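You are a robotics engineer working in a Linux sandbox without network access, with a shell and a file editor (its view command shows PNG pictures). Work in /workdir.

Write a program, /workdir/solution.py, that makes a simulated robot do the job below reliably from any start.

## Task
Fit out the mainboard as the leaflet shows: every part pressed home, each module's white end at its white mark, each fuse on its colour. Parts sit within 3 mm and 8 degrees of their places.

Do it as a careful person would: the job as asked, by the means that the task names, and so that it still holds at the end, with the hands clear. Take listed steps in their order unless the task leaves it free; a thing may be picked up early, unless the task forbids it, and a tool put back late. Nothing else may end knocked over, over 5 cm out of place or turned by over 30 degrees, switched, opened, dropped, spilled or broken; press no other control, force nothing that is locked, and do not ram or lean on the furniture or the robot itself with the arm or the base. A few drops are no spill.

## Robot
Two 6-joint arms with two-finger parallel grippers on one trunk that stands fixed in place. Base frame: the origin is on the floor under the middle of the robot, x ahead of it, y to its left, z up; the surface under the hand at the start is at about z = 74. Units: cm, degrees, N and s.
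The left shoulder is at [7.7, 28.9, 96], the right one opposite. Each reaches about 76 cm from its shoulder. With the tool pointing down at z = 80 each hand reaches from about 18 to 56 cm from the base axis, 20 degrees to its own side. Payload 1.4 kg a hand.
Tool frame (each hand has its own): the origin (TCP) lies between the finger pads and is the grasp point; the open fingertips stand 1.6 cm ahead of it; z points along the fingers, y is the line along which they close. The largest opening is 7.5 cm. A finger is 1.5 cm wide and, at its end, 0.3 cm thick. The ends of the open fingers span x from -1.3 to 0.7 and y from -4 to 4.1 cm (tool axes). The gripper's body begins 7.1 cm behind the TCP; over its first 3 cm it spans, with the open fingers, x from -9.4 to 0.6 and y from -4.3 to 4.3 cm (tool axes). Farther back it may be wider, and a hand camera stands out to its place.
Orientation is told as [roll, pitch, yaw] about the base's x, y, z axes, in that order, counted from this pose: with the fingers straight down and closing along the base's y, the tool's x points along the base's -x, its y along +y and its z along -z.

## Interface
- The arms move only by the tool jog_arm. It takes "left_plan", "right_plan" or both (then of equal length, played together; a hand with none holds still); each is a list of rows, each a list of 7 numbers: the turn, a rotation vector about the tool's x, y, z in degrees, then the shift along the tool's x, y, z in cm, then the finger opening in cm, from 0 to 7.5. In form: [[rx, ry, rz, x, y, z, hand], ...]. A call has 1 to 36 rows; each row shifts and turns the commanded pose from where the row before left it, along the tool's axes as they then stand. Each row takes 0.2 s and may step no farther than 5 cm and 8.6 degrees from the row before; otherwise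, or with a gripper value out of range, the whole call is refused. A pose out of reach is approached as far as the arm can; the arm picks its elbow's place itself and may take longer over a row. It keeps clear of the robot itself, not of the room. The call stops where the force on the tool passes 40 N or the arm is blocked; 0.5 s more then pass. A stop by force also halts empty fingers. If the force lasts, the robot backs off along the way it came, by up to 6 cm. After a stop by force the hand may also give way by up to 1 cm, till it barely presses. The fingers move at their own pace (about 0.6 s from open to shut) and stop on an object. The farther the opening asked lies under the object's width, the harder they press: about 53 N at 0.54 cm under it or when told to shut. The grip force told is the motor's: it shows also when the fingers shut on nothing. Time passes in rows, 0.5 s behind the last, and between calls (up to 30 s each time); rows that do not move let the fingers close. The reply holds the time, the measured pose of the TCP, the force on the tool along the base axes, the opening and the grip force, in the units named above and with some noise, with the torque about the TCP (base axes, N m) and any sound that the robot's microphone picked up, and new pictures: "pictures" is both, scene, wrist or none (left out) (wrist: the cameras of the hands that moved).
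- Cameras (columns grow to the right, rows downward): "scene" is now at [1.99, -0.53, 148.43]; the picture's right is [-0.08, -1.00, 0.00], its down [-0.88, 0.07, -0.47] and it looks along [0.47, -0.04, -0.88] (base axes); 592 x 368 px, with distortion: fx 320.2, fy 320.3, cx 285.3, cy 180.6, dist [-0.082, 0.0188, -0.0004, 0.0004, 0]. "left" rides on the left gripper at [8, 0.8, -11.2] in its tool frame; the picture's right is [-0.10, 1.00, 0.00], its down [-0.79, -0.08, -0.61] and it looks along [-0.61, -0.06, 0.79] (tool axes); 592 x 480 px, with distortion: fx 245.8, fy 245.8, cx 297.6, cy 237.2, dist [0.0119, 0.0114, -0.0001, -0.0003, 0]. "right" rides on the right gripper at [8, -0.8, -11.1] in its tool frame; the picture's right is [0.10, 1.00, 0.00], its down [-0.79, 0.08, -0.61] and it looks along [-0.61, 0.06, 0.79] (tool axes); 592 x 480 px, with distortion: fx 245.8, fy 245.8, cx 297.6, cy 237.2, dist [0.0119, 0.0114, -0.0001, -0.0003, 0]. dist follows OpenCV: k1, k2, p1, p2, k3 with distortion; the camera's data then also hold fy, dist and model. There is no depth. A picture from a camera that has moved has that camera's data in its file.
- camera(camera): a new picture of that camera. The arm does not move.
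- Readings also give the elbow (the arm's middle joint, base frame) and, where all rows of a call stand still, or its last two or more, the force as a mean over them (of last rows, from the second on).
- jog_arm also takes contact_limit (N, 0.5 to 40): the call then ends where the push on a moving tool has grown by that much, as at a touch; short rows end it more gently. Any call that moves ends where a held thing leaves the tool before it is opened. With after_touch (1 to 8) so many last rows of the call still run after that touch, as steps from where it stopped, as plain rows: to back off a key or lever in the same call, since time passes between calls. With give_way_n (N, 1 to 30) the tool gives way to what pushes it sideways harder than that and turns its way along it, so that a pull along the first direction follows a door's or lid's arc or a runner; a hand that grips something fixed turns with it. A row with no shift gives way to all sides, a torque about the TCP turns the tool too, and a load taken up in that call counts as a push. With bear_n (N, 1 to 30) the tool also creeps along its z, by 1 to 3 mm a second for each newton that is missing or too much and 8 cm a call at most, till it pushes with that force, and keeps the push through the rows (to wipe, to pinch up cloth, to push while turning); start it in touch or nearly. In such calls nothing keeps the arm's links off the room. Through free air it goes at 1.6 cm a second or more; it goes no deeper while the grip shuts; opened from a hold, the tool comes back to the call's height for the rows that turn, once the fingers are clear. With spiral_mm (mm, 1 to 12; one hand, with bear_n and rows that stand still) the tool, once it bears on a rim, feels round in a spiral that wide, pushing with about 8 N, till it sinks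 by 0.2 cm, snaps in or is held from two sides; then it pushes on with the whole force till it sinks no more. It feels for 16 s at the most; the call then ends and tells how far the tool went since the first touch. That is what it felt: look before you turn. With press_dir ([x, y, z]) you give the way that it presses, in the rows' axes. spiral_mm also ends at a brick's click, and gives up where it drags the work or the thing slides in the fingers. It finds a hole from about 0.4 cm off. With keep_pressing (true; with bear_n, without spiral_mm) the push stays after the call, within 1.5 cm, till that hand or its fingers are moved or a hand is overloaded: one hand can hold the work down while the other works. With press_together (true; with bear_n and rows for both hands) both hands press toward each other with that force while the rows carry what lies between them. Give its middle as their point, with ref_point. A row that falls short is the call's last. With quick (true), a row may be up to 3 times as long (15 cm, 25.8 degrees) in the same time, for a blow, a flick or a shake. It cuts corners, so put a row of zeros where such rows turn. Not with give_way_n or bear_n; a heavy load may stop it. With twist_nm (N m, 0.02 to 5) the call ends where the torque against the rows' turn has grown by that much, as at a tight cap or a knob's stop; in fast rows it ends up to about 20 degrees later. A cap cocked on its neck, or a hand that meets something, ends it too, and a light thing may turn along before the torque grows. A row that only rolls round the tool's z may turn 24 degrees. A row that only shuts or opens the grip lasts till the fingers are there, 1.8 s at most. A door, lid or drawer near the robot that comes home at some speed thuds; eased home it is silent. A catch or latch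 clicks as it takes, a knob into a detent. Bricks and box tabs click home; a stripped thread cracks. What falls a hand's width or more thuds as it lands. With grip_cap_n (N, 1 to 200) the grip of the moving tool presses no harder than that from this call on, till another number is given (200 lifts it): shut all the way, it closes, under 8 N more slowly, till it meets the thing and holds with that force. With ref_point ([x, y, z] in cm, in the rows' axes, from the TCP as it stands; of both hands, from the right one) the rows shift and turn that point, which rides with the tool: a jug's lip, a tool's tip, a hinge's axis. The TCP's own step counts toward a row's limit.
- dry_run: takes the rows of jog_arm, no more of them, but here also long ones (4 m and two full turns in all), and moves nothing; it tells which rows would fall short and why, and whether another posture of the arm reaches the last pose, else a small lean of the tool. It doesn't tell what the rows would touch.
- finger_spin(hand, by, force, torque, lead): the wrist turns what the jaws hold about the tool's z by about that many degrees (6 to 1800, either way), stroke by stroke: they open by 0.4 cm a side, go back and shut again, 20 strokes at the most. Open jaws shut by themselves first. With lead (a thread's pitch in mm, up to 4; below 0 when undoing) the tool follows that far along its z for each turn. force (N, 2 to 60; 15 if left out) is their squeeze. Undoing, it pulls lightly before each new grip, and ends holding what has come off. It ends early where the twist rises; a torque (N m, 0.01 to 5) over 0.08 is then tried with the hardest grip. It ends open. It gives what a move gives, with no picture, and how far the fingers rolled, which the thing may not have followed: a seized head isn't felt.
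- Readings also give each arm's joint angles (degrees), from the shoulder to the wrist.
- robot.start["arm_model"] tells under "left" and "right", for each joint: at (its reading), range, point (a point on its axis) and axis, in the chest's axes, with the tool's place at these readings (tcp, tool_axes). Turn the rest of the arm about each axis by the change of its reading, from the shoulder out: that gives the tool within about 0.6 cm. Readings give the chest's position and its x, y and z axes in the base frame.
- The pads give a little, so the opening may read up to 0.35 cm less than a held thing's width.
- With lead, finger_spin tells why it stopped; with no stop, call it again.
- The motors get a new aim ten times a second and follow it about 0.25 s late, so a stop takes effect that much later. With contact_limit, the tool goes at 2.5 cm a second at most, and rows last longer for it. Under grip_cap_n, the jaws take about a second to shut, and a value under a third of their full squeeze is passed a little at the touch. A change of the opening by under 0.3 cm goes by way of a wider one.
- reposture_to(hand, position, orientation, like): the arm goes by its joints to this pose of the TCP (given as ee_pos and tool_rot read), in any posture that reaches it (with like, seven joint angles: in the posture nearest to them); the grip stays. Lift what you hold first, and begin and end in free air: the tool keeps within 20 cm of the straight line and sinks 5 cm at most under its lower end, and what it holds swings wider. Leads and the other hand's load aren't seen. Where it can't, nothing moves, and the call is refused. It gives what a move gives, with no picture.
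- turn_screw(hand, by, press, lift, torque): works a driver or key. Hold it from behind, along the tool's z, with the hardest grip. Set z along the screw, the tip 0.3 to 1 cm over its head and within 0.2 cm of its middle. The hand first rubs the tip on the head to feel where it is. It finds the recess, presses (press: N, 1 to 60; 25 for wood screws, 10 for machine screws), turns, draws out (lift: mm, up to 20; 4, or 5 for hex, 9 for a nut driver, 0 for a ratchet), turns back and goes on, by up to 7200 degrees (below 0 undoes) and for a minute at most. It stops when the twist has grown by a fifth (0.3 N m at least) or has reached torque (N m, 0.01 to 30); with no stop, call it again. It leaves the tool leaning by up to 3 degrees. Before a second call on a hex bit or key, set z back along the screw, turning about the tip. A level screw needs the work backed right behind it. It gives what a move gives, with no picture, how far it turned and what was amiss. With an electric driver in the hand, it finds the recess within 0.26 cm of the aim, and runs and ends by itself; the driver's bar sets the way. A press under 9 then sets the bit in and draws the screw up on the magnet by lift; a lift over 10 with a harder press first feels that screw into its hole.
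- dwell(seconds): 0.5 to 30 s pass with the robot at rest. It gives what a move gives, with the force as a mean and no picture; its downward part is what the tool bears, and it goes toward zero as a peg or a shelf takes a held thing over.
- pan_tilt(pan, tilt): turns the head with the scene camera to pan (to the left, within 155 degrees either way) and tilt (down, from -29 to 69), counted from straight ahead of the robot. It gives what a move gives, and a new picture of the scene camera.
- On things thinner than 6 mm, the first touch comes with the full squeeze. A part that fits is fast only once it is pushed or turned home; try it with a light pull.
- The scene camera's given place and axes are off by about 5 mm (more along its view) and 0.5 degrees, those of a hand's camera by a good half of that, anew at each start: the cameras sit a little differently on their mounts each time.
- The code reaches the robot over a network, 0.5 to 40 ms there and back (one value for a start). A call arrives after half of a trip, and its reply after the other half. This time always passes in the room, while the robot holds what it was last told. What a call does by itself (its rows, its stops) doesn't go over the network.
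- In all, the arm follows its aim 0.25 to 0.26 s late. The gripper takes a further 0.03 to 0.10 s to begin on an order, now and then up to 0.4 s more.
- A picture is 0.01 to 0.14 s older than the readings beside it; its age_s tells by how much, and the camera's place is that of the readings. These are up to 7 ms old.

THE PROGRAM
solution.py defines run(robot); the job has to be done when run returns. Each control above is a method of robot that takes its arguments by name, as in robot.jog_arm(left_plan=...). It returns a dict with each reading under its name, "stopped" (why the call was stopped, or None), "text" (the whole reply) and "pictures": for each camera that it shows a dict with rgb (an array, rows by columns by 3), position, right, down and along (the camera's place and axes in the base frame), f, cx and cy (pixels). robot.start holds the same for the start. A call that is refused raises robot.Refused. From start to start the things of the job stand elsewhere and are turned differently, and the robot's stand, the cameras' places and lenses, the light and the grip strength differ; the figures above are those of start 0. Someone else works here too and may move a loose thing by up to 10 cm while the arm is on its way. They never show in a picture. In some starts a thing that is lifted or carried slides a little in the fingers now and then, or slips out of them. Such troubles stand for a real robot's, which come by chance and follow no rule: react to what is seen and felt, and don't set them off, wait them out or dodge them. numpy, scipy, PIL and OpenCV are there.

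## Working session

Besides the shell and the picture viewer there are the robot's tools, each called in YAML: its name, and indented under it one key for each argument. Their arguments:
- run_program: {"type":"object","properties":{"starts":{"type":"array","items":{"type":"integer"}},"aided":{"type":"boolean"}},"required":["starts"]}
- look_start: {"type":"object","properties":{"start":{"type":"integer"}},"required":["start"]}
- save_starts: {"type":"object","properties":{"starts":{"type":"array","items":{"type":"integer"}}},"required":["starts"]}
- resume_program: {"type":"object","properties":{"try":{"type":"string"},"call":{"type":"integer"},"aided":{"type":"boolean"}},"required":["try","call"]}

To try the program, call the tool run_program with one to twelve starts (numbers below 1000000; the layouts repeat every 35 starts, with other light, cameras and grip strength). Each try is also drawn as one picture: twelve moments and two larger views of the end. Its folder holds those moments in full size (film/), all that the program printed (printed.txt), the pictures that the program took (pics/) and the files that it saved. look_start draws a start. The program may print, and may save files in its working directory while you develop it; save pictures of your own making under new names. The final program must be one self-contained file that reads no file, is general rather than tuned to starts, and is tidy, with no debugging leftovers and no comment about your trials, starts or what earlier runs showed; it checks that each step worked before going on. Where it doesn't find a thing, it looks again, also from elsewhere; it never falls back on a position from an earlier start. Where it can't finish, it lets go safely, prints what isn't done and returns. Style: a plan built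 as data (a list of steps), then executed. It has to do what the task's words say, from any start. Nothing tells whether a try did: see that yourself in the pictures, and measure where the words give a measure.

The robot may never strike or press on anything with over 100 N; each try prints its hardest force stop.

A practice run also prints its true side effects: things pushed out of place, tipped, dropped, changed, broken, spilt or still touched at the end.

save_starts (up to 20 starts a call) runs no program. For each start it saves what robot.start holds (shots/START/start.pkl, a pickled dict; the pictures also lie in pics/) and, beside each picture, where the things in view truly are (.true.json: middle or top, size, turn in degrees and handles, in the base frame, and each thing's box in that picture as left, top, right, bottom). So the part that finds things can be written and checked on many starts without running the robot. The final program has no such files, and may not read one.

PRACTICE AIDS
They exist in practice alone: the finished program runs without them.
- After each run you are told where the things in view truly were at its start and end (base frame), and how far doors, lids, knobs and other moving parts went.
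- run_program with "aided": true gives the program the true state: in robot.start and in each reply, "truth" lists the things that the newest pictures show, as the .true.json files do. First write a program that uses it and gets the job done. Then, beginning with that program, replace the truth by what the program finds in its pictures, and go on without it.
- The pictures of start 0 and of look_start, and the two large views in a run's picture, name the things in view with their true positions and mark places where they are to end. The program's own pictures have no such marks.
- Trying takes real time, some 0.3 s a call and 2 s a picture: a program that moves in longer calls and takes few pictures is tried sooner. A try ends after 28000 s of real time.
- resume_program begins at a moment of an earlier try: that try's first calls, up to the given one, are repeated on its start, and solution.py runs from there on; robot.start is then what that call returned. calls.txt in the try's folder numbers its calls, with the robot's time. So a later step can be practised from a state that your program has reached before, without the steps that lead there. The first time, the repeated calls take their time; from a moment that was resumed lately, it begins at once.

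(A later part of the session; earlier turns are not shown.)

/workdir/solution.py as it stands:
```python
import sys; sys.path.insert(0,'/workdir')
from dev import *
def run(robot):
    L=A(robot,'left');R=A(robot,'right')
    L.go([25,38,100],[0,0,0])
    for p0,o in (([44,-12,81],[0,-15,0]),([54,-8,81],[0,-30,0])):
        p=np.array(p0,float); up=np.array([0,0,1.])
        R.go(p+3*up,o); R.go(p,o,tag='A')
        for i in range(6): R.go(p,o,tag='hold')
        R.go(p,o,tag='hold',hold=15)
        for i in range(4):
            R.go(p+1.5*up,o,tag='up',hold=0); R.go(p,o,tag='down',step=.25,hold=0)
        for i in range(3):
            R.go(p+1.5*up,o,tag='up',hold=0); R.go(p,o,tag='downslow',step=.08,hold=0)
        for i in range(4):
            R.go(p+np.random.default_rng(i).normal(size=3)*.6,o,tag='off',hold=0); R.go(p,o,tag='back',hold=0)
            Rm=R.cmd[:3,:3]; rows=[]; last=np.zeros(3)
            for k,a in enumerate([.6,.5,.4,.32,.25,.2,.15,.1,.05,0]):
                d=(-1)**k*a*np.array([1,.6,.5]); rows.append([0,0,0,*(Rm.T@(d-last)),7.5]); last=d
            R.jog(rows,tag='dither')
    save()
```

```bash
cd /workdir && ls && wc -l src/* && cat src/s1_geom.py src/s2_shapes.py
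```

```text
__pycache__
an1.py
an2.py
ba1.pkl
ba1.py
ba2.pkl
ba2.py
ba3.pkl
ba3.py
boardm.py
build.py
cal1.py
cal2.py
cams0.pkl
crop1.py
dev.py
eng.py
grip1.py
kin.py
mont.py
pics
pm.py
runs
shots
sol.py
solution.py
src
start0
t1.pkl
t1.py
tools.py
v
vis0.py
   92 src/fit_fn.py
   72 src/s1_geom.py
  168 src/s2_shapes.py
  298 src/s3_vision.py
   50 src/shape_cls.py
  680 total
"""Fit out the mainboard as its leaflet shows.

The hand cameras find the board and the loose parts by matching box models to the pictures, and
the board doubles as the target on which the arms' joint errors are measured.  Each part is picked
up, set down and gripped anew if no single grip serves both the table and the socket, lined up over
its socket by sight, pressed home and checked.  Lengths are in cm; poses are 4 x 4 matrices.
"""
import itertools
from dataclasses import dataclass, field

import cv2
import numpy as np
from scipy.spatial import ConvexHull
from scipy.spatial.transform import Rotation

# ------------------------------------------------------------------------------------- geometry

X, Y, Z = np.eye(3)
TOOL_DOWN = np.diag([-1.0, 1.0, -1.0])


def turn(vector):
    """The rotation matrix of a rotation vector given in degrees."""
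    return cv2.Rodrigues(np.radians(np.asarray(vector, float)))[0]


def turn_of(matrix):
    """The rotation vector, in degrees, of a rotation matrix."""
    return Rotation.from_matrix(matrix[:3, :3]).as_rotvec(degrees=True)


def frame(position=(0, 0, 0), rotation=np.eye(3)):
    pose = np.eye(4)
    pose[:3, :3], pose[:3, 3] = rotation, position
    return pose


def inverse(pose):
    return frame(-pose[:3, 3] @ pose[:3, :3], pose[:3, :3].T)


def carry(pose, points):
    return np.asarray(points, float) @ pose[:3, :3].T + pose[:3, 3]


def shifted(pose, shift):
    return frame(shift) @ pose


def nudge(twist):
    """The pose of a small shift (cm) and turn (degrees), six numbers in all."""
    return frame(twist[:3], turn(twist[3:6]))


def twist_between(a, b):
    """The shift and the turn, along the base's axes, that lead from pose a to pose b."""
    return np.r_[b[:3, 3] - a[:3, 3], turn_of(b[:3, :3] @ a[:3, :3].T)]


def norm(vectors):
    return np.linalg.norm(vectors, axis=-1)


def unit(vectors):
    return vectors / (norm(vectors)[..., None] + 1e-12)


def squared_up(matrix):
    left, _, right = np.linalg.svd(matrix)
    return left @ right


# --------------------------------------------------------------------------------------- shapes

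PALETTE = {
    "table": (185, 160, 120), "black": (27, 25, 24), "finger": (48, 45, 42), "grey": (82, 82, 82),
    "white": (200, 196, 188), "pin": (105, 88, 58), "pcb": (105, 32, 38), "red": (185, 42, 38),
    "yellow": (190, 148, 25), "green": (58, 132, 70), "blue": (34, 62, 138), "sky": (62, 122, 190),
    "purple": (58, 32, 76),
}
PAINT = {name: number for number, name in enumerate(PALETTE)}
COLOURS = np.array(list(PALETTE.values()), float)

CUBE = np.array(list(itertools.product((0, 1), repeat=3)))
CUBE_FACES = [(0, 1, 3, 2), (4, 6, 7, 5), (0, 4, 5, 1), (2, 3, 7, 6), (0, 2, 6, 4), (1, 5, 7, 3)]
CUBE_EDGES = [(a, a | bit) for bit in (4, 2, 1) for a in range(8) if not a & bit]


def box(paint, size, z, at=(0, 0)):
    """A solid of the given length and width, between two heights."""
    low = np.array([at[0] - size[0] / 2, at[1] - size[1] / 2, z[0]])
    return PAINT[paint], low + CUBE * [size[0], size[1], z[1] - z[0]]


def pair(paint, size, z, spacing, at=(0, 0)):
    return [box(paint, size, z, (at[0], at[1] + side * spacing / 2)) for side in (-1, 1)]


class Shape:
    """A rigid thing made of painted six-sided convex solids."""

    def __init__(self, solids, pitch=0.13):
        self.paints = np.array([paint for paint, _ in solids])
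        self.corners = np.array([corners for _, corners in solids])
        self.points = self.corners.reshape(-1, 3)
        self.low, self.high = self.points.min(0), self.points.max(0)
        self.middle, self.radius = (self.low + self.high) / 2, norm(self.high - self.low) / 2
        self.faces = self.corners[:, CUBE_FACES]
        normals = unit(np.cross(self.faces[:, :, 2] - self.faces[:, :, 0], self.faces[:, :, 3] - self.faces[:, :, 1]))
        outward = self.faces.mean(2) - self.corners.mean(1)[:, None]
        self.normals = normals * np.sign((normals * outward).sum(2))[..., None]
        self.offsets = np.einsum("sfk,sck->sfc", self.normals, self.corners).max(2)
        spots, ways = [], []
        for a, b in self.corners[:, CUBE_EDGES].reshape(-1, 2, 3):
            length = norm(b - a)
            if length > 0.18:
                count = max(1, round((length - 0.12) / pitch))
                spots += [a + unit(b - a) * (0.06 + (length - 0.12) * (k + 0.5) / count) for k in range(count)]
                ways += [unit(b - a)] * count
        self.edge_points, self.edge_ways = np.array(spots), np.array(ways)

    def cast(self, eye, rays):
        """How many ray lengths from the eye each ray meets the shape, and on which paint."""
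        reach, paint = np.full(len(rays), np.inf), np.zeros(len(rays), int)
        near = norm(np.cross(unit(rays), self.middle - eye)) < self.radius
        slope = self.normals.transpose(1, 0, 2).astype("f4") @ rays[near].T.astype("f4") + np.float32(1e-12)
        steps = (self.offsets - self.normals @ eye).T[..., None].astype("f4") / slope
        enter = np.where(slope < 0, steps, -np.inf).max(0)
        enter[(enter > np.where(slope > 0, steps, np.inf).min(0)) | (enter < 0)] = np.inf
        reach[near], paint[near] = enter.min(0), self.paints[enter.argmin(0)]
        return reach, paint


# A finger's cross-sections along the tool's z: z, least x, most x, inner y and outer y past half the opening.
FINGER = [(1.6, -0.72, 0.56, 0.0, 0.26), (-1.18, -2.96, 0.63, 0.06, 0.7),
          (-4.0, -5.63, 0.6, 0.27, 1.91), (-6.5, -8.5, 0.6, 0.27, 2.6)]
FINGERTIPS = np.array([[-0.72, 0, 1.6], [0.56, 0, 1.6]])
PALM = Shape([box("finger", (10.6, 15.0), (-11.0, -6.0), (-4.3, 0))], pitch=20)


def fingers(gap, sections=FINGER):
    return Shape([(PAINT["finger"], np.array([[ends[k][1 + i], side * (gap / 2 + ends[k][3 + j]), ends[k][0]]
                                              for i, j, k in CUBE]))
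                  for side in (-1, 1) for ends in zip(sections, sections[1:])])


# The board's frame lies on the table under its middle: x toward the green sockets, y along their row.
DECK = 1.35
AXES_Y = (8.0, 4.0, 0.0, -4.0, -8.0)
FUSE_Y = {"red": -4.4, "blue": -6.7, "yellow": -9.0}
RELAY_X = (-2.3, -5.6)


def board_solids():
    def strips(length, spacing, at):
        return pair("black", (length, 0.48), (DECK, DECK + 0.77), spacing, at)

    def mark(paint, size, at):
        return box(paint, size, (DECK, DECK + 0.01), at)

    solids = [box("black", (15.55, 22.15), (0, 0.42)), box("pcb", (14.4, 21.0), (DECK - 0.16, DECK)),
              *[box("black", (2.4, 2.4), (0, 0.17), (x, 0)) for x in (-8.8, 8.8)],
              *strips(3.94, 1.55, (-4.0, 8.5)), mark("white", (0.43, 1.22), (-6.5, 8.5)),
              *strips(1.44, 2.2, (-4.2, 4.3)), mark("white", (0.43, 1.22), (-6.0, 4.3))]
    for y in AXES_Y:
        solids += [box("green", (1.23, 2.2), (DECK, DECK + 1.0), (5.55, y)),
                   *strips(2.24, 1.3, (1.2, y)), mark("white", (0.43, 1.22), (-0.245, y))]
    for x in RELAY_X:
        solids += strips(1.34, 1.2, (x, -0.5))
    for colour, y in FUSE_Y.items():
        solids += [mark(colour, (2.9, 1.6), (-4.0, y)), box("black", (1.94, 0.64), (DECK, DECK + 0.8), (-4.0, y))]
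    return solids


BOARD = Shape(board_solids(), pitch=0.3)
RACK = Shape([box("white", (3.4, 9.6), (0, 0.4)), *[box("white", (1.94, 0.64), (0.4, 1.15), (0, y)) for y in (-3, 0, 3)]], 0.3)


@dataclass(eq=False)
class Kind:
    """A sort of part.  Its frame lies under its middle, at the tips of its pins, and is parallel
    to the board's once it is seated; a module's white end is its -x end."""
    name: str
    shape: Shape
    hue: str          # the paint that gives it away
    keyed: bool       # whether it has a white end that must face the mark
    rim: float        # height of its socket's rim over the table
    depth: float      # how far it sinks into the socket
    grip: tuple       # the point to take between the pads
    lowest: float     # how far down the fingertips may reach while it is plugged in


def fuse(colour):
    return Kind(f"{colour} fuse", Shape([
        box(colour, (1.9, 0.6), (1.7, 1.9)), box(colour, (1.82, 0.42), (0.63, 1.7)),
        *[box("white", (0.51, 0.08), (0, 0.63), (x, 0)) for x in (-0.46, 0.46)]]),
        colour, False, DECK + 0.8, 0.63, (0, 0, 1.35), 0.75)


SCREEN = Kind("screen module", Shape([
    box("blue", (2.8, 2.8), (0.84, 1.0)), box("black", (1.86, 2.55), (1.0, 1.4), (0.21, 0)),
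    box("white", (0.4, 1.05), (1.0, 1.15), (-1.09, 0)), *pair("pin", (1.05, 0.1), (0, 0.84), 2.2)]),
    "blue", True, DECK + 0.77, 0.6, (0, 0, 0.92), 0.55)
PROCESSOR = Kind("processor module", Shape([
    box("blue", (4.4, 1.78), (0.84, 1.0)), box("grey", (2.0, 1.45), (1.0, 1.32), (0.62, 0)),
    box("white", (0.78, 0.78), (1.0, 1.4), (-1.83, 0)), *pair("black", (3.74, 0.25), (0.6, 0.84), 1.52),
    *pair("pin", (3.6, 0.1), (0, 0.6), 1.52)]),
    "blue", True, DECK + 0.77, 0.6, (0, 0, 0.92), 0.55)
DRIVER = Kind("driver module", Shape([
    box("purple", (2.05, 1.5), (0.88, 1.04)), box("blue", (1.23, 1.24), (1.04, 1.32), (0.26, 0)),
    *[box("blue", (1.23, 0.1), (1.32, 2.26), (0.26, 0.285 * k)) for k in range(-2, 3)],
    box("white", (0.45, 0.92), (1.04, 1.22), (-0.73, 0)), *pair("black", (1.96, 0.23), (0.62, 0.88), 1.27),
    *pair("pin", (1.85, 0.1), (0, 0.62), 1.27)]),
    "blue", True, DECK + 0.77, 0.6, (0.15, 0, 1.65), 1.2)
RELAY = Kind("relay", Shape([box("sky", (1.5, 1.9), (0.58, 2.15)), *pair("pin", (1.0, 0.1), (0, 0.58), 1.2)]),
             "sky", False, DECK + 0.77, 0.58, (0, 0, 1.4), 0.8)
PLUG = Kind("terminal plug", Shape([box("green", (1.27, 2.1), (0.83, 2.0)), box("green", (0.9, 1.83), (0, 0.83))]),
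            "green", False, DECK + 1.0, 0.83, (0, 0, 1.45), 1.05)
FUSES = {colour: fuse(colour) for colour in FUSE_Y}
KINDS = [SCREEN, PROCESSOR, DRIVER, RELAY, PLUG, *FUSES.values()]


def resting_poses(shape):
    """The poses, over the origin of a level surface, in which a shape lies firmly; upright first."""
    volumes = np.prod(shape.corners[:, 7] - shape.corners[:, 0], axis=1)
    weight_centre = volumes @ shape.corners.mean(1) / volumes.sum()
    poses = []
    for plane in np.unique(ConvexHull(shape.points).equations.round(5), axis=0):
        rotation = Rotation.align_vectors([-Z], [plane[:3]])[0].as_matrix()
        points = (shape.points - weight_centre) @ rotation.T
        foot = points[points[:, 2] < points[:, 2].min() + 1e-3, :2]
        if -ConvexHull(foot).equations[:, 2].max() > 0.2 * -points[:, 2].min():
            pose = frame(-(rotation @ shape.middle), rotation)
            poses.append(shifted(pose, -Z * carry(pose, shape.points)[:, 2].min()))
    return sorted(poses, key=lambda pose: -pose[2, 2])


RESTS = {kind: resting_poses(kind.shape) for kind in KINDS}
```

```bash
cd /workdir && cat src/s3_vision.py && cat tools.py build.py mont.py
```

```text
# --------------------------------------------------------------------------------------- vision

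def tint(rgb):
    """Colours as two log ratios and a log brightness, scaled by how much each varies on one surface."""
    red, green, blue = np.moveaxis(np.log(np.asarray(rgb, float) + 10), -1, 0)
    return np.stack([(red - green) / 0.085, (blue - green) / 0.11, (red + green + blue) / 3 / 0.22], -1)


def likeness_table():
    """For every colour of a 64-step cube, how well each paint explains it, in shade or in glare."""
    cube = tint(np.stack(np.meshgrid(*[np.arange(2, 256, 4)] * 3, indexing="ij"), -1)).astype("f4")
    table = np.zeros((*cube.shape[:3], len(COLOURS)), "f4")
    for name, paint in PAINT.items():
        glares = (0, 25) if name in ("table", "white") else (0, 10, 22) if name in ("black", "finger") else (0, 12, 28, 50, 80)
        shades = (0.6, 0.8, 1.0, 1.3) if name == "white" else (0.3, 0.42, 0.56, 0.75, 1.0, 1.3)
        looks = tint([np.minimum(COLOURS[paint] * shade + glare * shade ** 0.5, 255) for shade in shades for glare in glares])
        distance = np.min([((cube - look.astype("f4")) ** 2).sum(-1) for look in looks], 0)
        table[..., paint] = 1 / (1 + (distance / 4) ** 2)
    return table


LIKENESS = likeness_table()


class View:
    """A picture without its lens distortion and colour cast, and where it was taken from."""

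    def __init__(self, picture, pose, hand=()):
        self.pose, self.own_hand = pose, [(shape, inverse(pose) @ its_pose) for shape, its_pose in hand]
        self.f, self.centre = picture["f"], np.array([picture["cx"], picture["cy"]])
        self.size = np.array(picture["rgb"].shape[1::-1])
        lens = np.array([[self.f, 0, picture["cx"]], [0, picture.get("fy", self.f), picture["cy"]], [0, 0, 1]])
        ideal = np.array([[self.f, 0, picture["cx"]], [0, self.f, picture["cy"]], [0, 0, 1]])
        maps = cv2.initUndistortRectifyMap(lens, np.array(picture.get("dist", [0] * 5), float), None, ideal,
                                           tuple(self.size), cv2.CV_32FC1)
        self.rgb = cv2.remap(picture["rgb"].astype("f4"), *maps, cv2.INTER_CUBIC, None, cv2.BORDER_REPLICATE)
        self.covered = np.zeros(self.rgb.shape[:2], "u1")
        for shape, its_pose in hand:
            for corners in shape.corners:
                cv2.fillConvexPoly(self.covered, self.outline(carry(its_pose, corners)), 1)
        self.covered = cv2.dilate(self.covered, np.ones((7, 7))) > 0
        self.balance()

    def balance(self):
        """Scale the colours so that the bare table has its usual one."""
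        red, green, blue = self.rgb[::4, ::4].transpose(2, 0, 1)
        woody = (red > 0.95 * green) & (red < 1.5 * green) & (blue < 0.87 * red) & (blue > 0.42 * green) & (green > 45)
        woody &= ~self.covered[::4, ::4]
        if woody.sum() > 200:
            self.rgb *= (COLOURS[PAINT["table"]] / np.median(self.rgb[::4, ::4][woody], 0)).astype("f4")

    @property
    def hand(self):
        return [(shape, self.pose @ pose) for shape, pose in self.own_hand]

    @property
    def eye(self):
        return self.pose[:3, 3]

    def project(self, points):
        local = (np.asarray(points, float) - self.eye) @ self.pose[:3, :3]
        return self.centre + self.f * local[..., :2] / np.maximum(local[..., 2:], 0.2), local[..., 2]

    def outline(self, points):
        return cv2.convexHull(self.project(points)[0].round().astype("i4"))

    def rays(self, pixels):
        flat = (np.asarray(pixels, float) - self.centre) / self.f
        return np.concatenate([flat, np.ones_like(flat[..., :1])], -1) @ self.pose[:3, :3].T

    def on_level(self, pixels, height):
        """Where the rays of some pixels come down to a height."""
        rays = self.rays(pixels)
        return self.eye + rays * (height - self.eye[2]) / np.minimum(rays[..., 2:], -1e-3)

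    def holds(self, pixels, margin=4):
        return ((pixels > margin) & (pixels < self.size - 1 - margin)).all(-1)

    def sees(self, points, margin=4):
        """Whether points are in the picture and not behind the hand."""
        pixels, depth = self.project(points)
        columns, rows = np.moveaxis(np.clip(pixels, 0, self.size - 1).astype(int), -1, 0)
        return self.holds(pixels, margin) & (depth > 2) & ~self.covered[rows, columns]

    def likeness(self, pixels):
        """How well each paint explains the colours at a grid of pixels; nothing where they are hidden."""
        grid = np.asarray(pixels, "f4")
        rgb = cv2.remap(self.rgb, grid, None, cv2.INTER_LINEAR)
        shown = cv2.remap((~self.covered).astype("u1"), grid, None, cv2.INTER_NEAREST)
        return LIKENESS[tuple(np.moveaxis(np.clip(rgb // 4, 0, 63).astype(int), -1, 0))] * shown[..., None]


def cast(things, eye, rays):
    """Like Shape.cast for a list of (shape, pose); what hits none of them sees the table."""
    reach, paint = np.full(len(rays), np.inf), np.full(len(rays), PAINT["table"])
    for shape, pose in things:
        its_reach, its_paint = shape.cast(carry(inverse(pose), eye), rays @ pose[:3, :3])
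        paint = np.where(its_reach < reach, its_paint, paint)
        reach = np.minimum(reach, its_reach)
    return reach, paint


@dataclass
class Edges:
    """Where a picture shows the edges of a model, measured across each edge in pixels."""
    index: np.ndarray
    offset: np.ndarray
    weight: np.ndarray
    slopes: np.ndarray  # the offset that each part of a twist of the model, and a blur bias, explains


def find_edges(view, shape, pose, others, search):
    """Look up to `search` pixels to either side of each visible edge for its change of colour."""
    things, eye = [(shape, pose), *others, *view.hand], view.eye
    points = carry(pose, shape.edge_points)
    pixels, depth = view.project(points)
    index = np.flatnonzero(view.holds(pixels) & (depth > 2))
    index = index[cast(things, eye, points[index] - eye)[0] > 1 - 0.01 / depth[index]]
    rays = points[index] - eye
    across = np.cross(unit(rays), shape.edge_ways[index] @ pose[:3, :3].T)
    aside = unit(across) * depth[index, None] / view.f
    sides = cast(things, eye, np.vstack([rays + k * aside for k in (-1.1, -0.03, 0.03, 1.1)]))[1].reshape(4, -1)
    keep = (sides[0] == sides[1]) & (sides[2] == sides[3]) & (sides[0] != sides[3]) & (norm(across) > 0.3)
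    keep &= (sides != PAINT["pin"]).all(0)
    index, across, sides = index[keep], unit(across[keep]), sides[:, keep]
    if not len(index):
        return Edges(index, np.zeros(0), np.zeros(0), np.zeros((0, 7)))
    gradient = (across @ view.pose[:3, :3])[:, :2]
    normal = unit(gradient)
    steps = np.arange(-search - 1.5, search + 1.51, 0.5)
    profile = 0
    for along in (-0.8, 0, 0.8):
        grid = (pixels[index] + along * normal[:, ::-1] * [1, -1])[:, None] + steps[:, None] * normal[:, None]
        profile = profile + cv2.remap(view.rgb, grid.astype("f4"), None, cv2.INTER_CUBIC, None, cv2.BORDER_REPLICATE) / 3
    expected = unit(COLOURS[sides[3]] - COLOURS[sides[0]])
    change = profile[:, 4:] - profile[:, :-4]
    response = (change * expected[:, None]).sum(2)
    inner, steps = response[:, 1:-1], steps[3:-3]
    peaks = (inner >= response[:, :-2]) & (inner > response[:, 2:]) & (inner > 6)
    merit = peaks * np.abs(inner) ** 1.5 / (norm(change)[:, 1:-1] + 1e-6) * np.exp(-0.5 * (steps / search) ** 2)
    best, rows = merit.argmax(1), np.arange(len(index))
    before, peak, after = (response[rows, best + k] for k in range(3))
    found = merit.max(1) > 0
    offset = found * (steps[best] + 0.25 * (before - after) / np.minimum(before - 2 * peak + after, -1e-6))
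    push = across @ pose[:3, :3] * (view.f / depth[index] / norm(gradient))[:, None]
    lever = np.radians(np.cross(shape.edge_points[index] - shape.middle, push))
    return Edges(index, offset, found * np.clip(peak / 30, 0, 1), np.c_[push, lever, expected.sum(1) / 3 ** 0.5])


@dataclass
class Fit:
    pose: np.ndarray
    share: float  # of the edge points in sight, the share that lies on an edge of the picture
    count: int
    spread: np.ndarray = None  # covariance of a twist about the shape's middle, in its own axes


def fit(shape, pose, views, others=(), slack=None, searches=(4, 3, 2, 2), expected=None):
    """Move a shape until its edges lie on those in the views.

    `slack` is the covariance (or the six deviations) of a twist about the shape's middle, along
    the base's axes, by which the result may plausibly differ from the `expected` pose.
    """
    slack = np.array([2, 2, 2, 10, 10, 10.0]) if slack is None else np.asarray(slack, float)
    slack = np.diag(slack ** 2) if slack.ndim == 1 else slack
    centre = frame(shape.middle)
    expected = (pose if expected is None else expected) @ centre
    for search in searches:
        found = [find_edges(view, shape, pose, others, search) for view in views]
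        offset, weight, slopes = (np.concatenate([getattr(e, k) for e in found]) for k in ("offset", "weight", "slopes"))
        axes = np.kron(np.eye(2), pose[:3, :3])
        prior = np.diag([0.0] * 6 + [1 / 0.2 ** 2])
        prior[:6, :6] = axes.T @ np.linalg.inv(slack) @ axes
        pull = prior @ np.r_[twist_between(pose @ centre, expected) @ axes, 0]
        step = np.zeros(7)
        for scale in np.maximum(search / np.array([1.5, 2, 3, 4, 5, 6, 6]), 0.4):
            trust = weight / (1 + ((offset - slopes @ step) / scale) ** 2) / (1.5 * scale) ** 2
            information = slopes.T @ (slopes * trust[:, None]) + prior
            step = np.linalg.solve(information, slopes.T @ (trust * offset) + pull)
        pose = pose @ centre @ nudge(step) @ inverse(centre)
    good = (weight > 0) & (np.abs(offset - slopes @ step) < 0.7)
    return Fit(pose, good.sum() / max(len(good), 1), good.sum(), np.linalg.inv(information)[:6, :6])


class Patch:
    """A piece of a view, on a coarse grid, in which poses of shapes are tried out by their colours."""

    def __init__(self, view, points, reach, others=(), cells=34):
        self.view = view
        pixels, depth = view.project(points)
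        low, high = np.maximum(pixels.min(0), -40), np.minimum(pixels.max(0), view.size + 40)
        self.stride = max(0.8, np.sqrt(np.prod(np.maximum(high - low, 8))) / cells)
        self.margin = int(np.ceil(reach * view.f / max(depth.mean(), 5) / self.stride))
        counts = np.maximum((high - low) // self.stride, 2) + 2 * self.margin + 1
        grid = low + self.stride * (np.stack(np.meshgrid(*map(np.arange, counts)), -1) - self.margin)
        self.inner = (slice(self.margin, -self.margin),) * 2
        self.rays = view.rays(grid[self.inner])
        self.likeness = view.likeness(grid)
        self.shown = (self.likeness.sum(2) > 0).astype("f4")
        reach, behind = cast(others, view.eye, view.rays(grid).reshape(-1, 3))
        plain = np.take_along_axis(self.likeness, behind.reshape(*grid.shape[:2], 1), 2)[..., 0]
        self.plain = np.maximum(plain, self.likeness[..., PAINT["table"]])

    def paints(self, shape, pose):
        return cast([(shape, pose)], self.view.eye, self.rays.reshape(-1, 3))[1].reshape(self.rays.shape[:2])

    def slide(self, shape, pose, weights=None):
        """Slide a pose sideways to where it best explains the patch; give its merit and the new pose."""
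        paints = self.paints(shape, pose)
        merit = np.zeros((2 * self.margin + 1,) * 2, "f4")
        for paint in set(np.unique(paints)) - {PAINT["table"], PAINT["pin"]}:
            gain = (self.likeness[..., paint] - self.plain) * (weights or {}).get(paint, 1)
            merit += cv2.matchTemplate(gain, (paints == paint).astype("f4"), cv2.TM_CCORR)
        _, best, _, where = cv2.minMaxLoc(merit)
        middle = carry(pose, shape.middle)
        pixel = self.view.project(middle)[0] + (np.array(where) - self.margin) * self.stride
        return best * self.stride ** 2, shifted(pose, self.view.on_level(pixel, middle[2]) - middle)

    def agreement(self, shape, pose, hue):
        """From 0 to 1: how well a pose's colours match the patch, with none of its hue left over around it."""
        paints = self.paints(shape, pose)
        likeness, plain, shown = self.likeness[self.inner], self.plain[self.inner], self.shown[self.inner]
        body = (paints != PAINT["table"]) & (paints != PAINT["pin"])
        weight = np.where(paints == PAINT["white"], 2, 1) * body * shown
        matched = np.take_along_axis(likeness, paints[..., None], 2)[..., 0]
        width = max(2, round(0.22 * np.sqrt(body.sum())))
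        ring = cv2.dilate(body.astype("u1"), np.ones((2 * width + 1,) * 2)) > cv2.dilate(body.astype("u1"), np.ones((3, 3)))
        spill = (ring * np.clip(likeness[..., PAINT[hue]] - plain, 0, 1)).sum()
        return (weight * matched).sum() / (weight.sum() + 1.5 * spill + 0.5 * (body * (1 - shown)).sum() + 1)


def spun(pose, shape, angle):
    """A pose turned about the vertical through the shape's middle."""
    middle = carry(pose, shape.middle)
    return frame(middle, turn(Z * angle)) @ frame(-middle) @ pose


def locate_board(view, pose, reach, angles=(0,), others=()):
    """Fit the board in a view from a guess that may be `reach` cm off."""
    accents = {PAINT[name]: 4 for name in ("green", "blue", "yellow", "red", "white")}
    patch = Patch(view, carry(pose, BOARD.points), reach, cells=110)
    _, pose = max((patch.slide(BOARD, spun(pose, BOARD, angle), accents) for angle in angles), key=lambda m: m[0])
    slack = [2, 2, 1, 4, 4, 5] if view.own_hand else [2, 2, 0.3, 0.3, 0.3, 6]
    return fit(BOARD, pose, [view], others, slack, (10, 8, 6, 4, 3, 2, 2) if view.own_hand else (4, 3, 2, 2))


@dataclass(eq=False)
class Part:
    kind: Kind
    pose: np.ndarray
    quality: float = 1.0

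    @property
    def middle(self):
        return carry(self.pose, self.kind.shape.middle)

    @property
    def thing(self):
        return self.kind.shape, self.pose


def identify(view, spot, level, kinds, others=(), reach=1.0, toppled=False):
    """The part that best explains what a view shows around a spot on a level surface, or None."""
    half = max(kind.shape.radius for kind in kinds) + 0.2
    foot = np.array([spot[0], spot[1], level])
    patch = Patch(view, foot + (CUBE - [0.5, 0.5, 0]) * [1.7 * half, 1.7 * half, 2.2], reach, others)
    guesses = []
    for kind in kinds:
        rests = RESTS[kind] if toppled or kind in FUSES.values() else RESTS[kind][:1]
        for rest in rests:
            symmetric = not kind.keyed and abs(rest[2, 2]) > 0.99
            if kind.keyed or rest[2, 0] + rest[2, 1] > -1e-3:
                for angle in range(0, 180 if symmetric else 360, 15):
                    pose = frame(foot, turn(Z * angle)) @ rest
                    guesses.append((*patch.slide(kind.shape, pose, {PAINT["white"]: 2}), kind))
    guesses.sort(key=lambda guess: -guess[0])
    tried, best = [], None
    for merit, pose, kind in guesses:
        if merit < 0.7 * guesses[0][0] or merit <= 0 or len(tried) == 6:
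            break
        if any(kind is other and norm(turn_of(inverse(pose) @ its_pose)) < 20 for other, its_pose in tried):
            continue
        tried.append((kind, pose))
        found = fit(kind.shape, pose, [view], others, [0.6, 0.6, 0.15, 1, 1, 10], (4, 3, 2))
        part = Part(kind, found.pose)
        part.quality = judge(view, part, found, others)
        if best is None or part.quality > best.quality:
            best = part
    return best


def judge(view, part, found, others=()):
    """From 0 to 1: how well a fitted part agrees with a view in its edges and in its colours."""
    shape = part.kind.shape
    patch = Patch(view, carry(part.pose, shape.middle + (shape.high - shape.low + 1) * (CUBE - 0.5)), 0.01, others, 44)
    return float(np.sqrt(patch.agreement(shape, part.pose, part.kind.hue) * found.share * min(1, found.count / 15)))


from sol import *
import pickle,json,time
from mont import mont
from kin import rpy
np.set_printoptions(precision=2,suppress=True,linewidth=200)
def campose(c): return frame(c['position'],squared_up(np.array([c['right'],c['down'],c['along']]).T))
def show(v,shape,pose,others=(),n=230,half=None,R=2,txt=''):
    e=find_edges(v,shape,pose,others,R); c,z=v.project(carry(pose,shape.middle)); h=half or shape.radius*1.4*v.f/z; S=n/2/h
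    M=np.array([[S,0,n/2-S*c[0]],[0,S,n/2-S*c[1]]]); im=cv2.warpAffine(v.rgb,M,(n,n),flags=cv2.INTER_CUBIC); im=((np.clip(im,0,255)/255)**.7*255).astype('u1')[:,:,::-1].copy()
    for u,o,w in zip(v.project(carry(pose,shape.edge_points[e.index]))[0],e.offset,e.weight):
        p=M@[*u,1]; cv2.circle(im,(int(p[0]*8),int(p[1]*8)),6,(0,255,0) if w>0 and abs(o)<.7 else (255,0,255),-1,cv2.LINE_AA,3)
    if v.own_hand: im=im[::-1,::-1].copy()
    cv2.putText(im,txt,(2,13),0,.42,(0,0,0),3); cv2.putText(im,txt,(2,13),0,.42,(255,255,255),1); return im
def truth(s):
    T={}
    for c in['scene','left','right']:
        for t in json.load(open(f'/workdir/shots/{s}/pics/000_{c}.true.json'))['things']: T[tuple(t['centre'])]=t
    return list(T.values())
KN={k.name:k for k in KINDS}; KN['blue relay']=RELAY
import glob,sys
s=''.join(open(f).read() for f in sorted(glob.glob('/workdir/src/s[0-9]_*.py'))).rstrip()+'\n'
open('/workdir/sol.py','w').write(s)
if len(sys.argv)>1: open('/workdir/solution.py','w').write(s+(open(sys.argv[1]).read() if sys.argv[1]!='final' else ''))
import sys,cv2,numpy as np
def mont(files,out,cols=3,scale=1,rot=False,crop=None):
    ims=[]
    for f in files:
        im=cv2.imread(f) if isinstance(f,str) else f
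        if crop: im=im[crop[1]:crop[3],crop[0]:crop[2]]
        if rot: im=im[::-1,::-1]
        im=cv2.resize(im,None,fx=scale,fy=scale,interpolation=cv2.INTER_CUBIC if scale>=1 else cv2.INTER_AREA)
        if isinstance(f,str): cv2.putText(im,f.split('/')[-1][:-4],(3,14),0,.5,(0,255,255),1)
        ims.append(im)
    h=max(i.shape[0] for i in ims); w=max(i.shape[1] for i in ims)
    cols=min(cols,len(ims)); rows=(len(ims)+cols-1)//cols
    M=np.zeros((rows*h,cols*w,3),np.uint8)
    for k,i in enumerate(ims): M[k//cols*h:k//cols*h+i.shape[0],k%cols*w:k%cols*w+i.shape[1]]=i
    cv2.imwrite(out,M)
if __name__=='__main__':
    import argparse
    p=argparse.ArgumentParser(); p.add_argument('f',nargs='+'); p.add_argument('-o',default='/workdir/v/a.png'); p.add_argument('-c',type=int,default=3); p.add_argument('-s',type=float,default=1); p.add_argument('-r',action='store_true'); p.add_argument('-x',type=int,nargs=4)
    a=p.parse_args(); mont(a.f,a.o,a.c,a.s,a.r,a.x)
```

```bash
cd /workdir && cat kin.py dev.py cal2.py t1.py && cat solution.py
```

```text
import numpy as np, pickle
from scipy.spatial.transform import Rotation as Rot
R0=np.diag([-1.,1,-1])
def rpy(a): return Rot.from_euler('xyz',a,degrees=True).as_matrix()@R0
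def to_rpy(R): return Rot.from_matrix(R@R0).as_euler('xyz',degrees=True)
def rv(v):
    v=np.asarray(v,float); t=np.sqrt(v@v)
    if t<1e-12: return np.eye(3)
    x,y,z=v/t; K=np.array([[0,-z,y],[z,0,-x],[-y,x,0]])
    return np.eye(3)+np.sin(t)*K+(1-np.cos(t))*K@K
def logr(R): return Rot.from_matrix(R).as_rotvec()
def T(R,p):
    M=np.eye(4); M[:3,:3]=R; M[:3,3]=p; return M
J=[0,1,3,4,5,6]
class Kin:
    def __init__(s,start,h):
        m=start['arm_model'][h]; s.q0=np.array(m['at'])[J]; s.lim=np.array(m['range'])[J]
        s.pt=np.array(m['point'])[J]+start['chest position']; a=np.array(m['axis'])[J]; s.ax=a/np.linalg.norm(a,axis=1)[:,None]
        u,_,v=np.linalg.svd(np.array(m['tool_axes']).T)
        s.T0=T(u@v,np.array(m['tcp'])+start['chest position'])
    def fk(s,q,jac=False):
        R=np.eye(3);p=np.zeros(3);A=[];P=[]
        for i in range(6):
            A.append(R@s.ax[i]);P.append(R@s.pt[i]+p)
            Ri=rv(s.ax[i]*np.radians(q[i]-s.q0[i])); p=p+R@(s.pt[i]-Ri@s.pt[i]); R=R@Ri
        M=T(R,p)@s.T0
        if not jac: return M
        A=np.array(A);P=np.array(P)
        return M,np.vstack([np.cross(A,M[:3,3]-P).T,A.T]),P
    def ik(s,M,q=None,margin=0):
        if q is None:
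            d=M[:3,3]-s.pt[0]; q=np.array([-np.degrees(np.arctan2(d[1],d[0]))*-s.ax[0][2],35,70,70,90,0.])
            M0=s.fk(q); x=M0[:3,:3].T@M[:3,0]; q[5]=np.clip(np.degrees(np.arctan2(x[1],x[0]))*np.sign(s.fk(q,True)[1][3:,5]@M0[:3,2]),-118,118)
        W=np.array([1,1,1,15,15,15.])
        for it in range(40):
            C,Jm,_=s.fk(q,True); e=np.r_[M[:3,3]-C[:3,3],logr(M[:3,:3]@C[:3,:3].T)]*W
            if e@e<1e-4: return q
            Jw=Jm*W[:,None]; dq=np.degrees(np.linalg.solve(Jw.T@Jw+np.eye(6)*.3,Jw.T@e))
            q=np.clip(q+dq*min(1,25/np.abs(dq).max()),s.lim[:,0]+margin,s.lim[:,1]-margin)
        return None
if __name__=='__main__':
    st=pickle.load(open('shots/0/start.pkl','rb')); L=pickle.load(open('runs/004_start0/log.pkl','rb'))
    k=Kin(st,'right')
    for r in L:
        M=k.fk(np.array(r['right_joint angles'])[J]); print(np.round(M[:3,3]-r['right_ee_pos'],2),np.round(to_rpy(M[:3,:3])-r['right_tool_rot'],2))
    for pitch in [0,-10,-20,-30,-40]:
        out=[]
        for y in [10,5,0,-5,-10,-15,-20,-30]:
            xs=[x for x in range(30,80) if (q:=k.ik(T(rpy([0,pitch,0]),[x,y,78]))) is not None and q[2]>25]
            out.append((y,max(xs) if xs else None))
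        print(pitch,out)
    for yaw in [90,135,-60]:
        out=[]
        for y in [10,5,0,-5,-10,-15,-20,-30]:
            xs=[x for x in range(30,80) if (q:=k.ik(T(rpy([0,0,yaw]),[x,y,78]))) is not None and q[2]>25]
            out.append((y,max(xs) if xs else None))
        print('yaw',yaw,out)
    print(k.fk([0,0,90,90,90,0],True)[2].round(2),k.fk([0,0,90,90,90,0]).round(2))
import numpy as np, pickle
from kin import *
LOG=[]
OUT=open('out.txt','w')
def P(*a): print(*a,file=OUT,flush=True)
def save(): pickle.dump(LOG,open('log.pkl','wb'))
class A:
    def __init__(s,robot,h):
        s.r=robot; s.h=h; s.last=robot.start; s.g=robot.start[h+'_finger_gap']; s.g=min(7.5,s.g); s.cmd=s.M; s.k=Kin(pickle.load(open('/workdir/shots/0/start.pkl','rb')),h)
    @property
    def M(s): return T(rpy(s.last[s.h+'_tool_rot']),s.last[s.h+'_ee_pos'])
    @property
    def q(s): return np.array(s.last[s.h+'_joint angles'])[J]
    def jog(s,rows,pic='none',tag='',**k):
        r=s.r.jog_arm(**{s.h+'_plan':[[float(x) for x in w] for w in rows]},pictures=pic,**k)
        for w in rows: s.cmd=s.cmd@T(rv(np.radians(w[:3])),w[3:6])
        s.last=r; s.g=rows[-1][6]; r=dict(r); r['hand']=s.h; r['rows']=rows; r['tag']=tag; LOG.append(r); h=s.h
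        extra=[l for l in r['text'].split('\n') if l.split(':')[0] not in r and 'allow a turn' not in l]
        P(len(LOG),tag,h[0],r[h+'_ee_pos'],r[h+'_tool_rot'],'e',np.round(s.M[:3,3]-s.cmd[:3,3],2),np.round(np.degrees(logr(s.M[:3,:3]@s.cmd[:3,:3].T)),1),'F',r[h+'_ft_force'],'g',r[h+'_finger_gap'],r[h+'_finger_force'],r['stopped'],r['time'],extra)
        return r
    def go(s,p,o=None,g=None,pic='none',hold=1,step=3,**k):
        M=p if o is None else T(rpy(o),p); g=s.g if g is None else g; C=s.cmd
        w=logr(C[:3,:3].T@M[:3,:3]); d=M[:3,3]-C[:3,3]
        n=int(max(1,np.ceil(np.linalg.norm(d)/step),np.ceil(np.degrees(np.linalg.norm(w))/8)))
        rows=[];Rc=C[:3,:3]
        for i in range(n):
            rows.append([*np.degrees(w/n),*(Rc.T@d/n),g]); Rc=Rc@rv(w/n)
        rows+=[[0,0,0,0,0,0,g]]*hold
        return s.jog(rows,pic,**k)
    def ok(s,M):
        q=s.k.ik(M,margin=4); return q is not None and q[2]>22
def tilt(yaw,t): return rv([0,0,np.radians(yaw)])@rv([0,np.radians(t),0])@R0
from vis0 import *
from scipy.optimize import least_squares
np.set_printoptions(precision=2,suppress=True,linewidth=200)
L=pickle.load(open('runs/005_start0/log.pkl','rb')); st=pickle.load(open('shots/0/start.pkl','rb'))
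V=[r for r in L if r['tag']=='view']; p,Cs,MK,stt,ids=pickle.load(open('ba3.pkl','rb'))
h='right';k=Kin(st,h); I=[i for i in ids if V[i]['hand']==h]
def grav(q):
    M,Jm,P=k.fk(q,True); A=Jm[3:].T
    cs=[(P[1]+P[3])/2*0+(P[1]+P[2])/2,(P[2]+P[3])/2,P[3],P[4],(M@[-3,0,-9,1])[:3]]; ms=[1.3,1.0,.4,.4,.8]
    return np.array([sum(m*np.cross(c-P[j],[0,0,-9.81])@A[j]/100 for n,(c,m) in enumerate(zip(cs,ms)) if n>=j-1) for j in range(6)])
D=[]
for i in I:
    r=V[i]; q=np.array(r[h+'_joint angles'])[J]; n=[id(x) for x in L].index(id(r)); qs=[np.array(L[n-j][h+'_joint angles'])[J] for j in (1,2)]
    D.append((q,grav(q),np.linalg.inv(k.fk(q))@campose(r['pictures'][h]),Cs[i],q-qs[0],qs[0]-qs[1]))
def res(x,mode,raw=False):
    W=T(rv([0,0,np.radians(x[15])]),x[12:15]+[47.9,-9.4,74]); o=[]
    for q,g,X,C,d1,d2 in D:
        dq=x[:6].copy()
        if 'g' in mode: dq+=x[16:22]*g
        if 's' in mode: dq+=x[22:28]*np.tanh(g/.1)
        if 'b' in mode: dq+=x[28:34]*np.tanh((d1+np.clip(d2,-.5,.5))/.3)
        if 'k' in mode: dq+=x[34:40]*(q-[20,40,70,60,90,0])/50
        A=k.fk(q+dq)@X@T(rv(np.radians(x[6:9])),x[9:12]); B=W@C
        o.append(np.r_[(B@[0,0,13,1]-A@[0,0,13,1])[:3],np.degrees(logr(B[:3,:3]@A[:3,:3].T))])
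    o=np.array(o)
    return o if raw else np.r_[(o/[.1,.1,.1,.3,.3,.3]).ravel(),x[:6]/3,x[6:9]/.3,x[9:12]/.3,x[12:14]/3,x[14]/.2,x[15]/1,x[16:]/2]
for mode in ['','g','gs','gb','gk','gsb','gsbk']:
    s=least_squares(res,np.zeros(40),args=(mode,),loss='soft_l1'); x=s.x; print(mode,res(x,mode,True).std(0),round(s.cost,1)); print('  ',x[:6],x[6:12],x[12:16],*[x[a:a+6] for c,a in zip('gsbk',(16,22,28,34)) if c in mode])
print(np.array([d[1] for d in D]).std(0))
from tools import *
for k in KINDS[:6]: print(k.name,[p[2,:3].round(2).tolist() for p in RESTS[k]])
out={}
for s in range(36):
    st=pickle.load(open(f'shots/{s}/start.pkl','rb')); t0=time.time()
    c=st['pictures']['scene']; v=View(c,campose(c)); b=locate_board(v,frame([50,0,74]),14,(0,)); o=f'{s} {b.pose[:2,3]} {b.share:.2f}'
    for h in('left','right'):
        c=st['pictures'][h]; tool=frame(st[h+'_ee_pos'],rpy(st[h+'_tool_rot'])); v=View(c,campose(c),[(fingers(7.5),tool),(PALM,tool)])
        f=locate_board(v,b.pose,4); o+=f' | {f.share:.2f} {f.count}'
        if f.share>.6 and f.count>150: out[s,h]=(v,f.pose)
    print(o,end='\n' if s%2 else '     ')
print(time.time()-t0)
pickle.dump(out,open('t1.pkl','wb'))
import sys; sys.path.insert(0,'/workdir')
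from dev import *
def run(robot):
    L=A(robot,'left');R=A(robot,'right')
    L.go([25,38,100],[0,0,0])
    for p0,o in (([44,-12,81],[0,-15,0]),([54,-8,81],[0,-30,0])):
        p=np.array(p0,float); up=np.array([0,0,1.])
        R.go(p+3*up,o); R.go(p,o,tag='A')
        for i in range(6): R.go(p,o,tag='hold')
        R.go(p,o,tag='hold',hold=15)
        for i in range(4):
            R.go(p+1.5*up,o,tag='up',hold=0); R.go(p,o,tag='down',step=.25,hold=0)
        for i in range(3):
            R.go(p+1.5*up,o,tag='up',hold=0); R.go(p,o,tag='downslow',step=.08,hold=0)
        for i in range(4):
            R.go(p+np.random.default_rng(i).normal(size=3)*.6,o,tag='off',hold=0); R.go(p,o,tag='back',hold=0)
            Rm=R.cmd[:3,:3]; rows=[]; last=np.zeros(3)
            for k,a in enumerate([.6,.5,.4,.32,.25,.2,.15,.1,.05,0]):
                d=(-1)**k*a*np.array([1,.6,.5]); rows.append([0,0,0,*(Rm.T@(d-last)),7.5]); last=d
            R.jog(rows,tag='dither')
    save()
```

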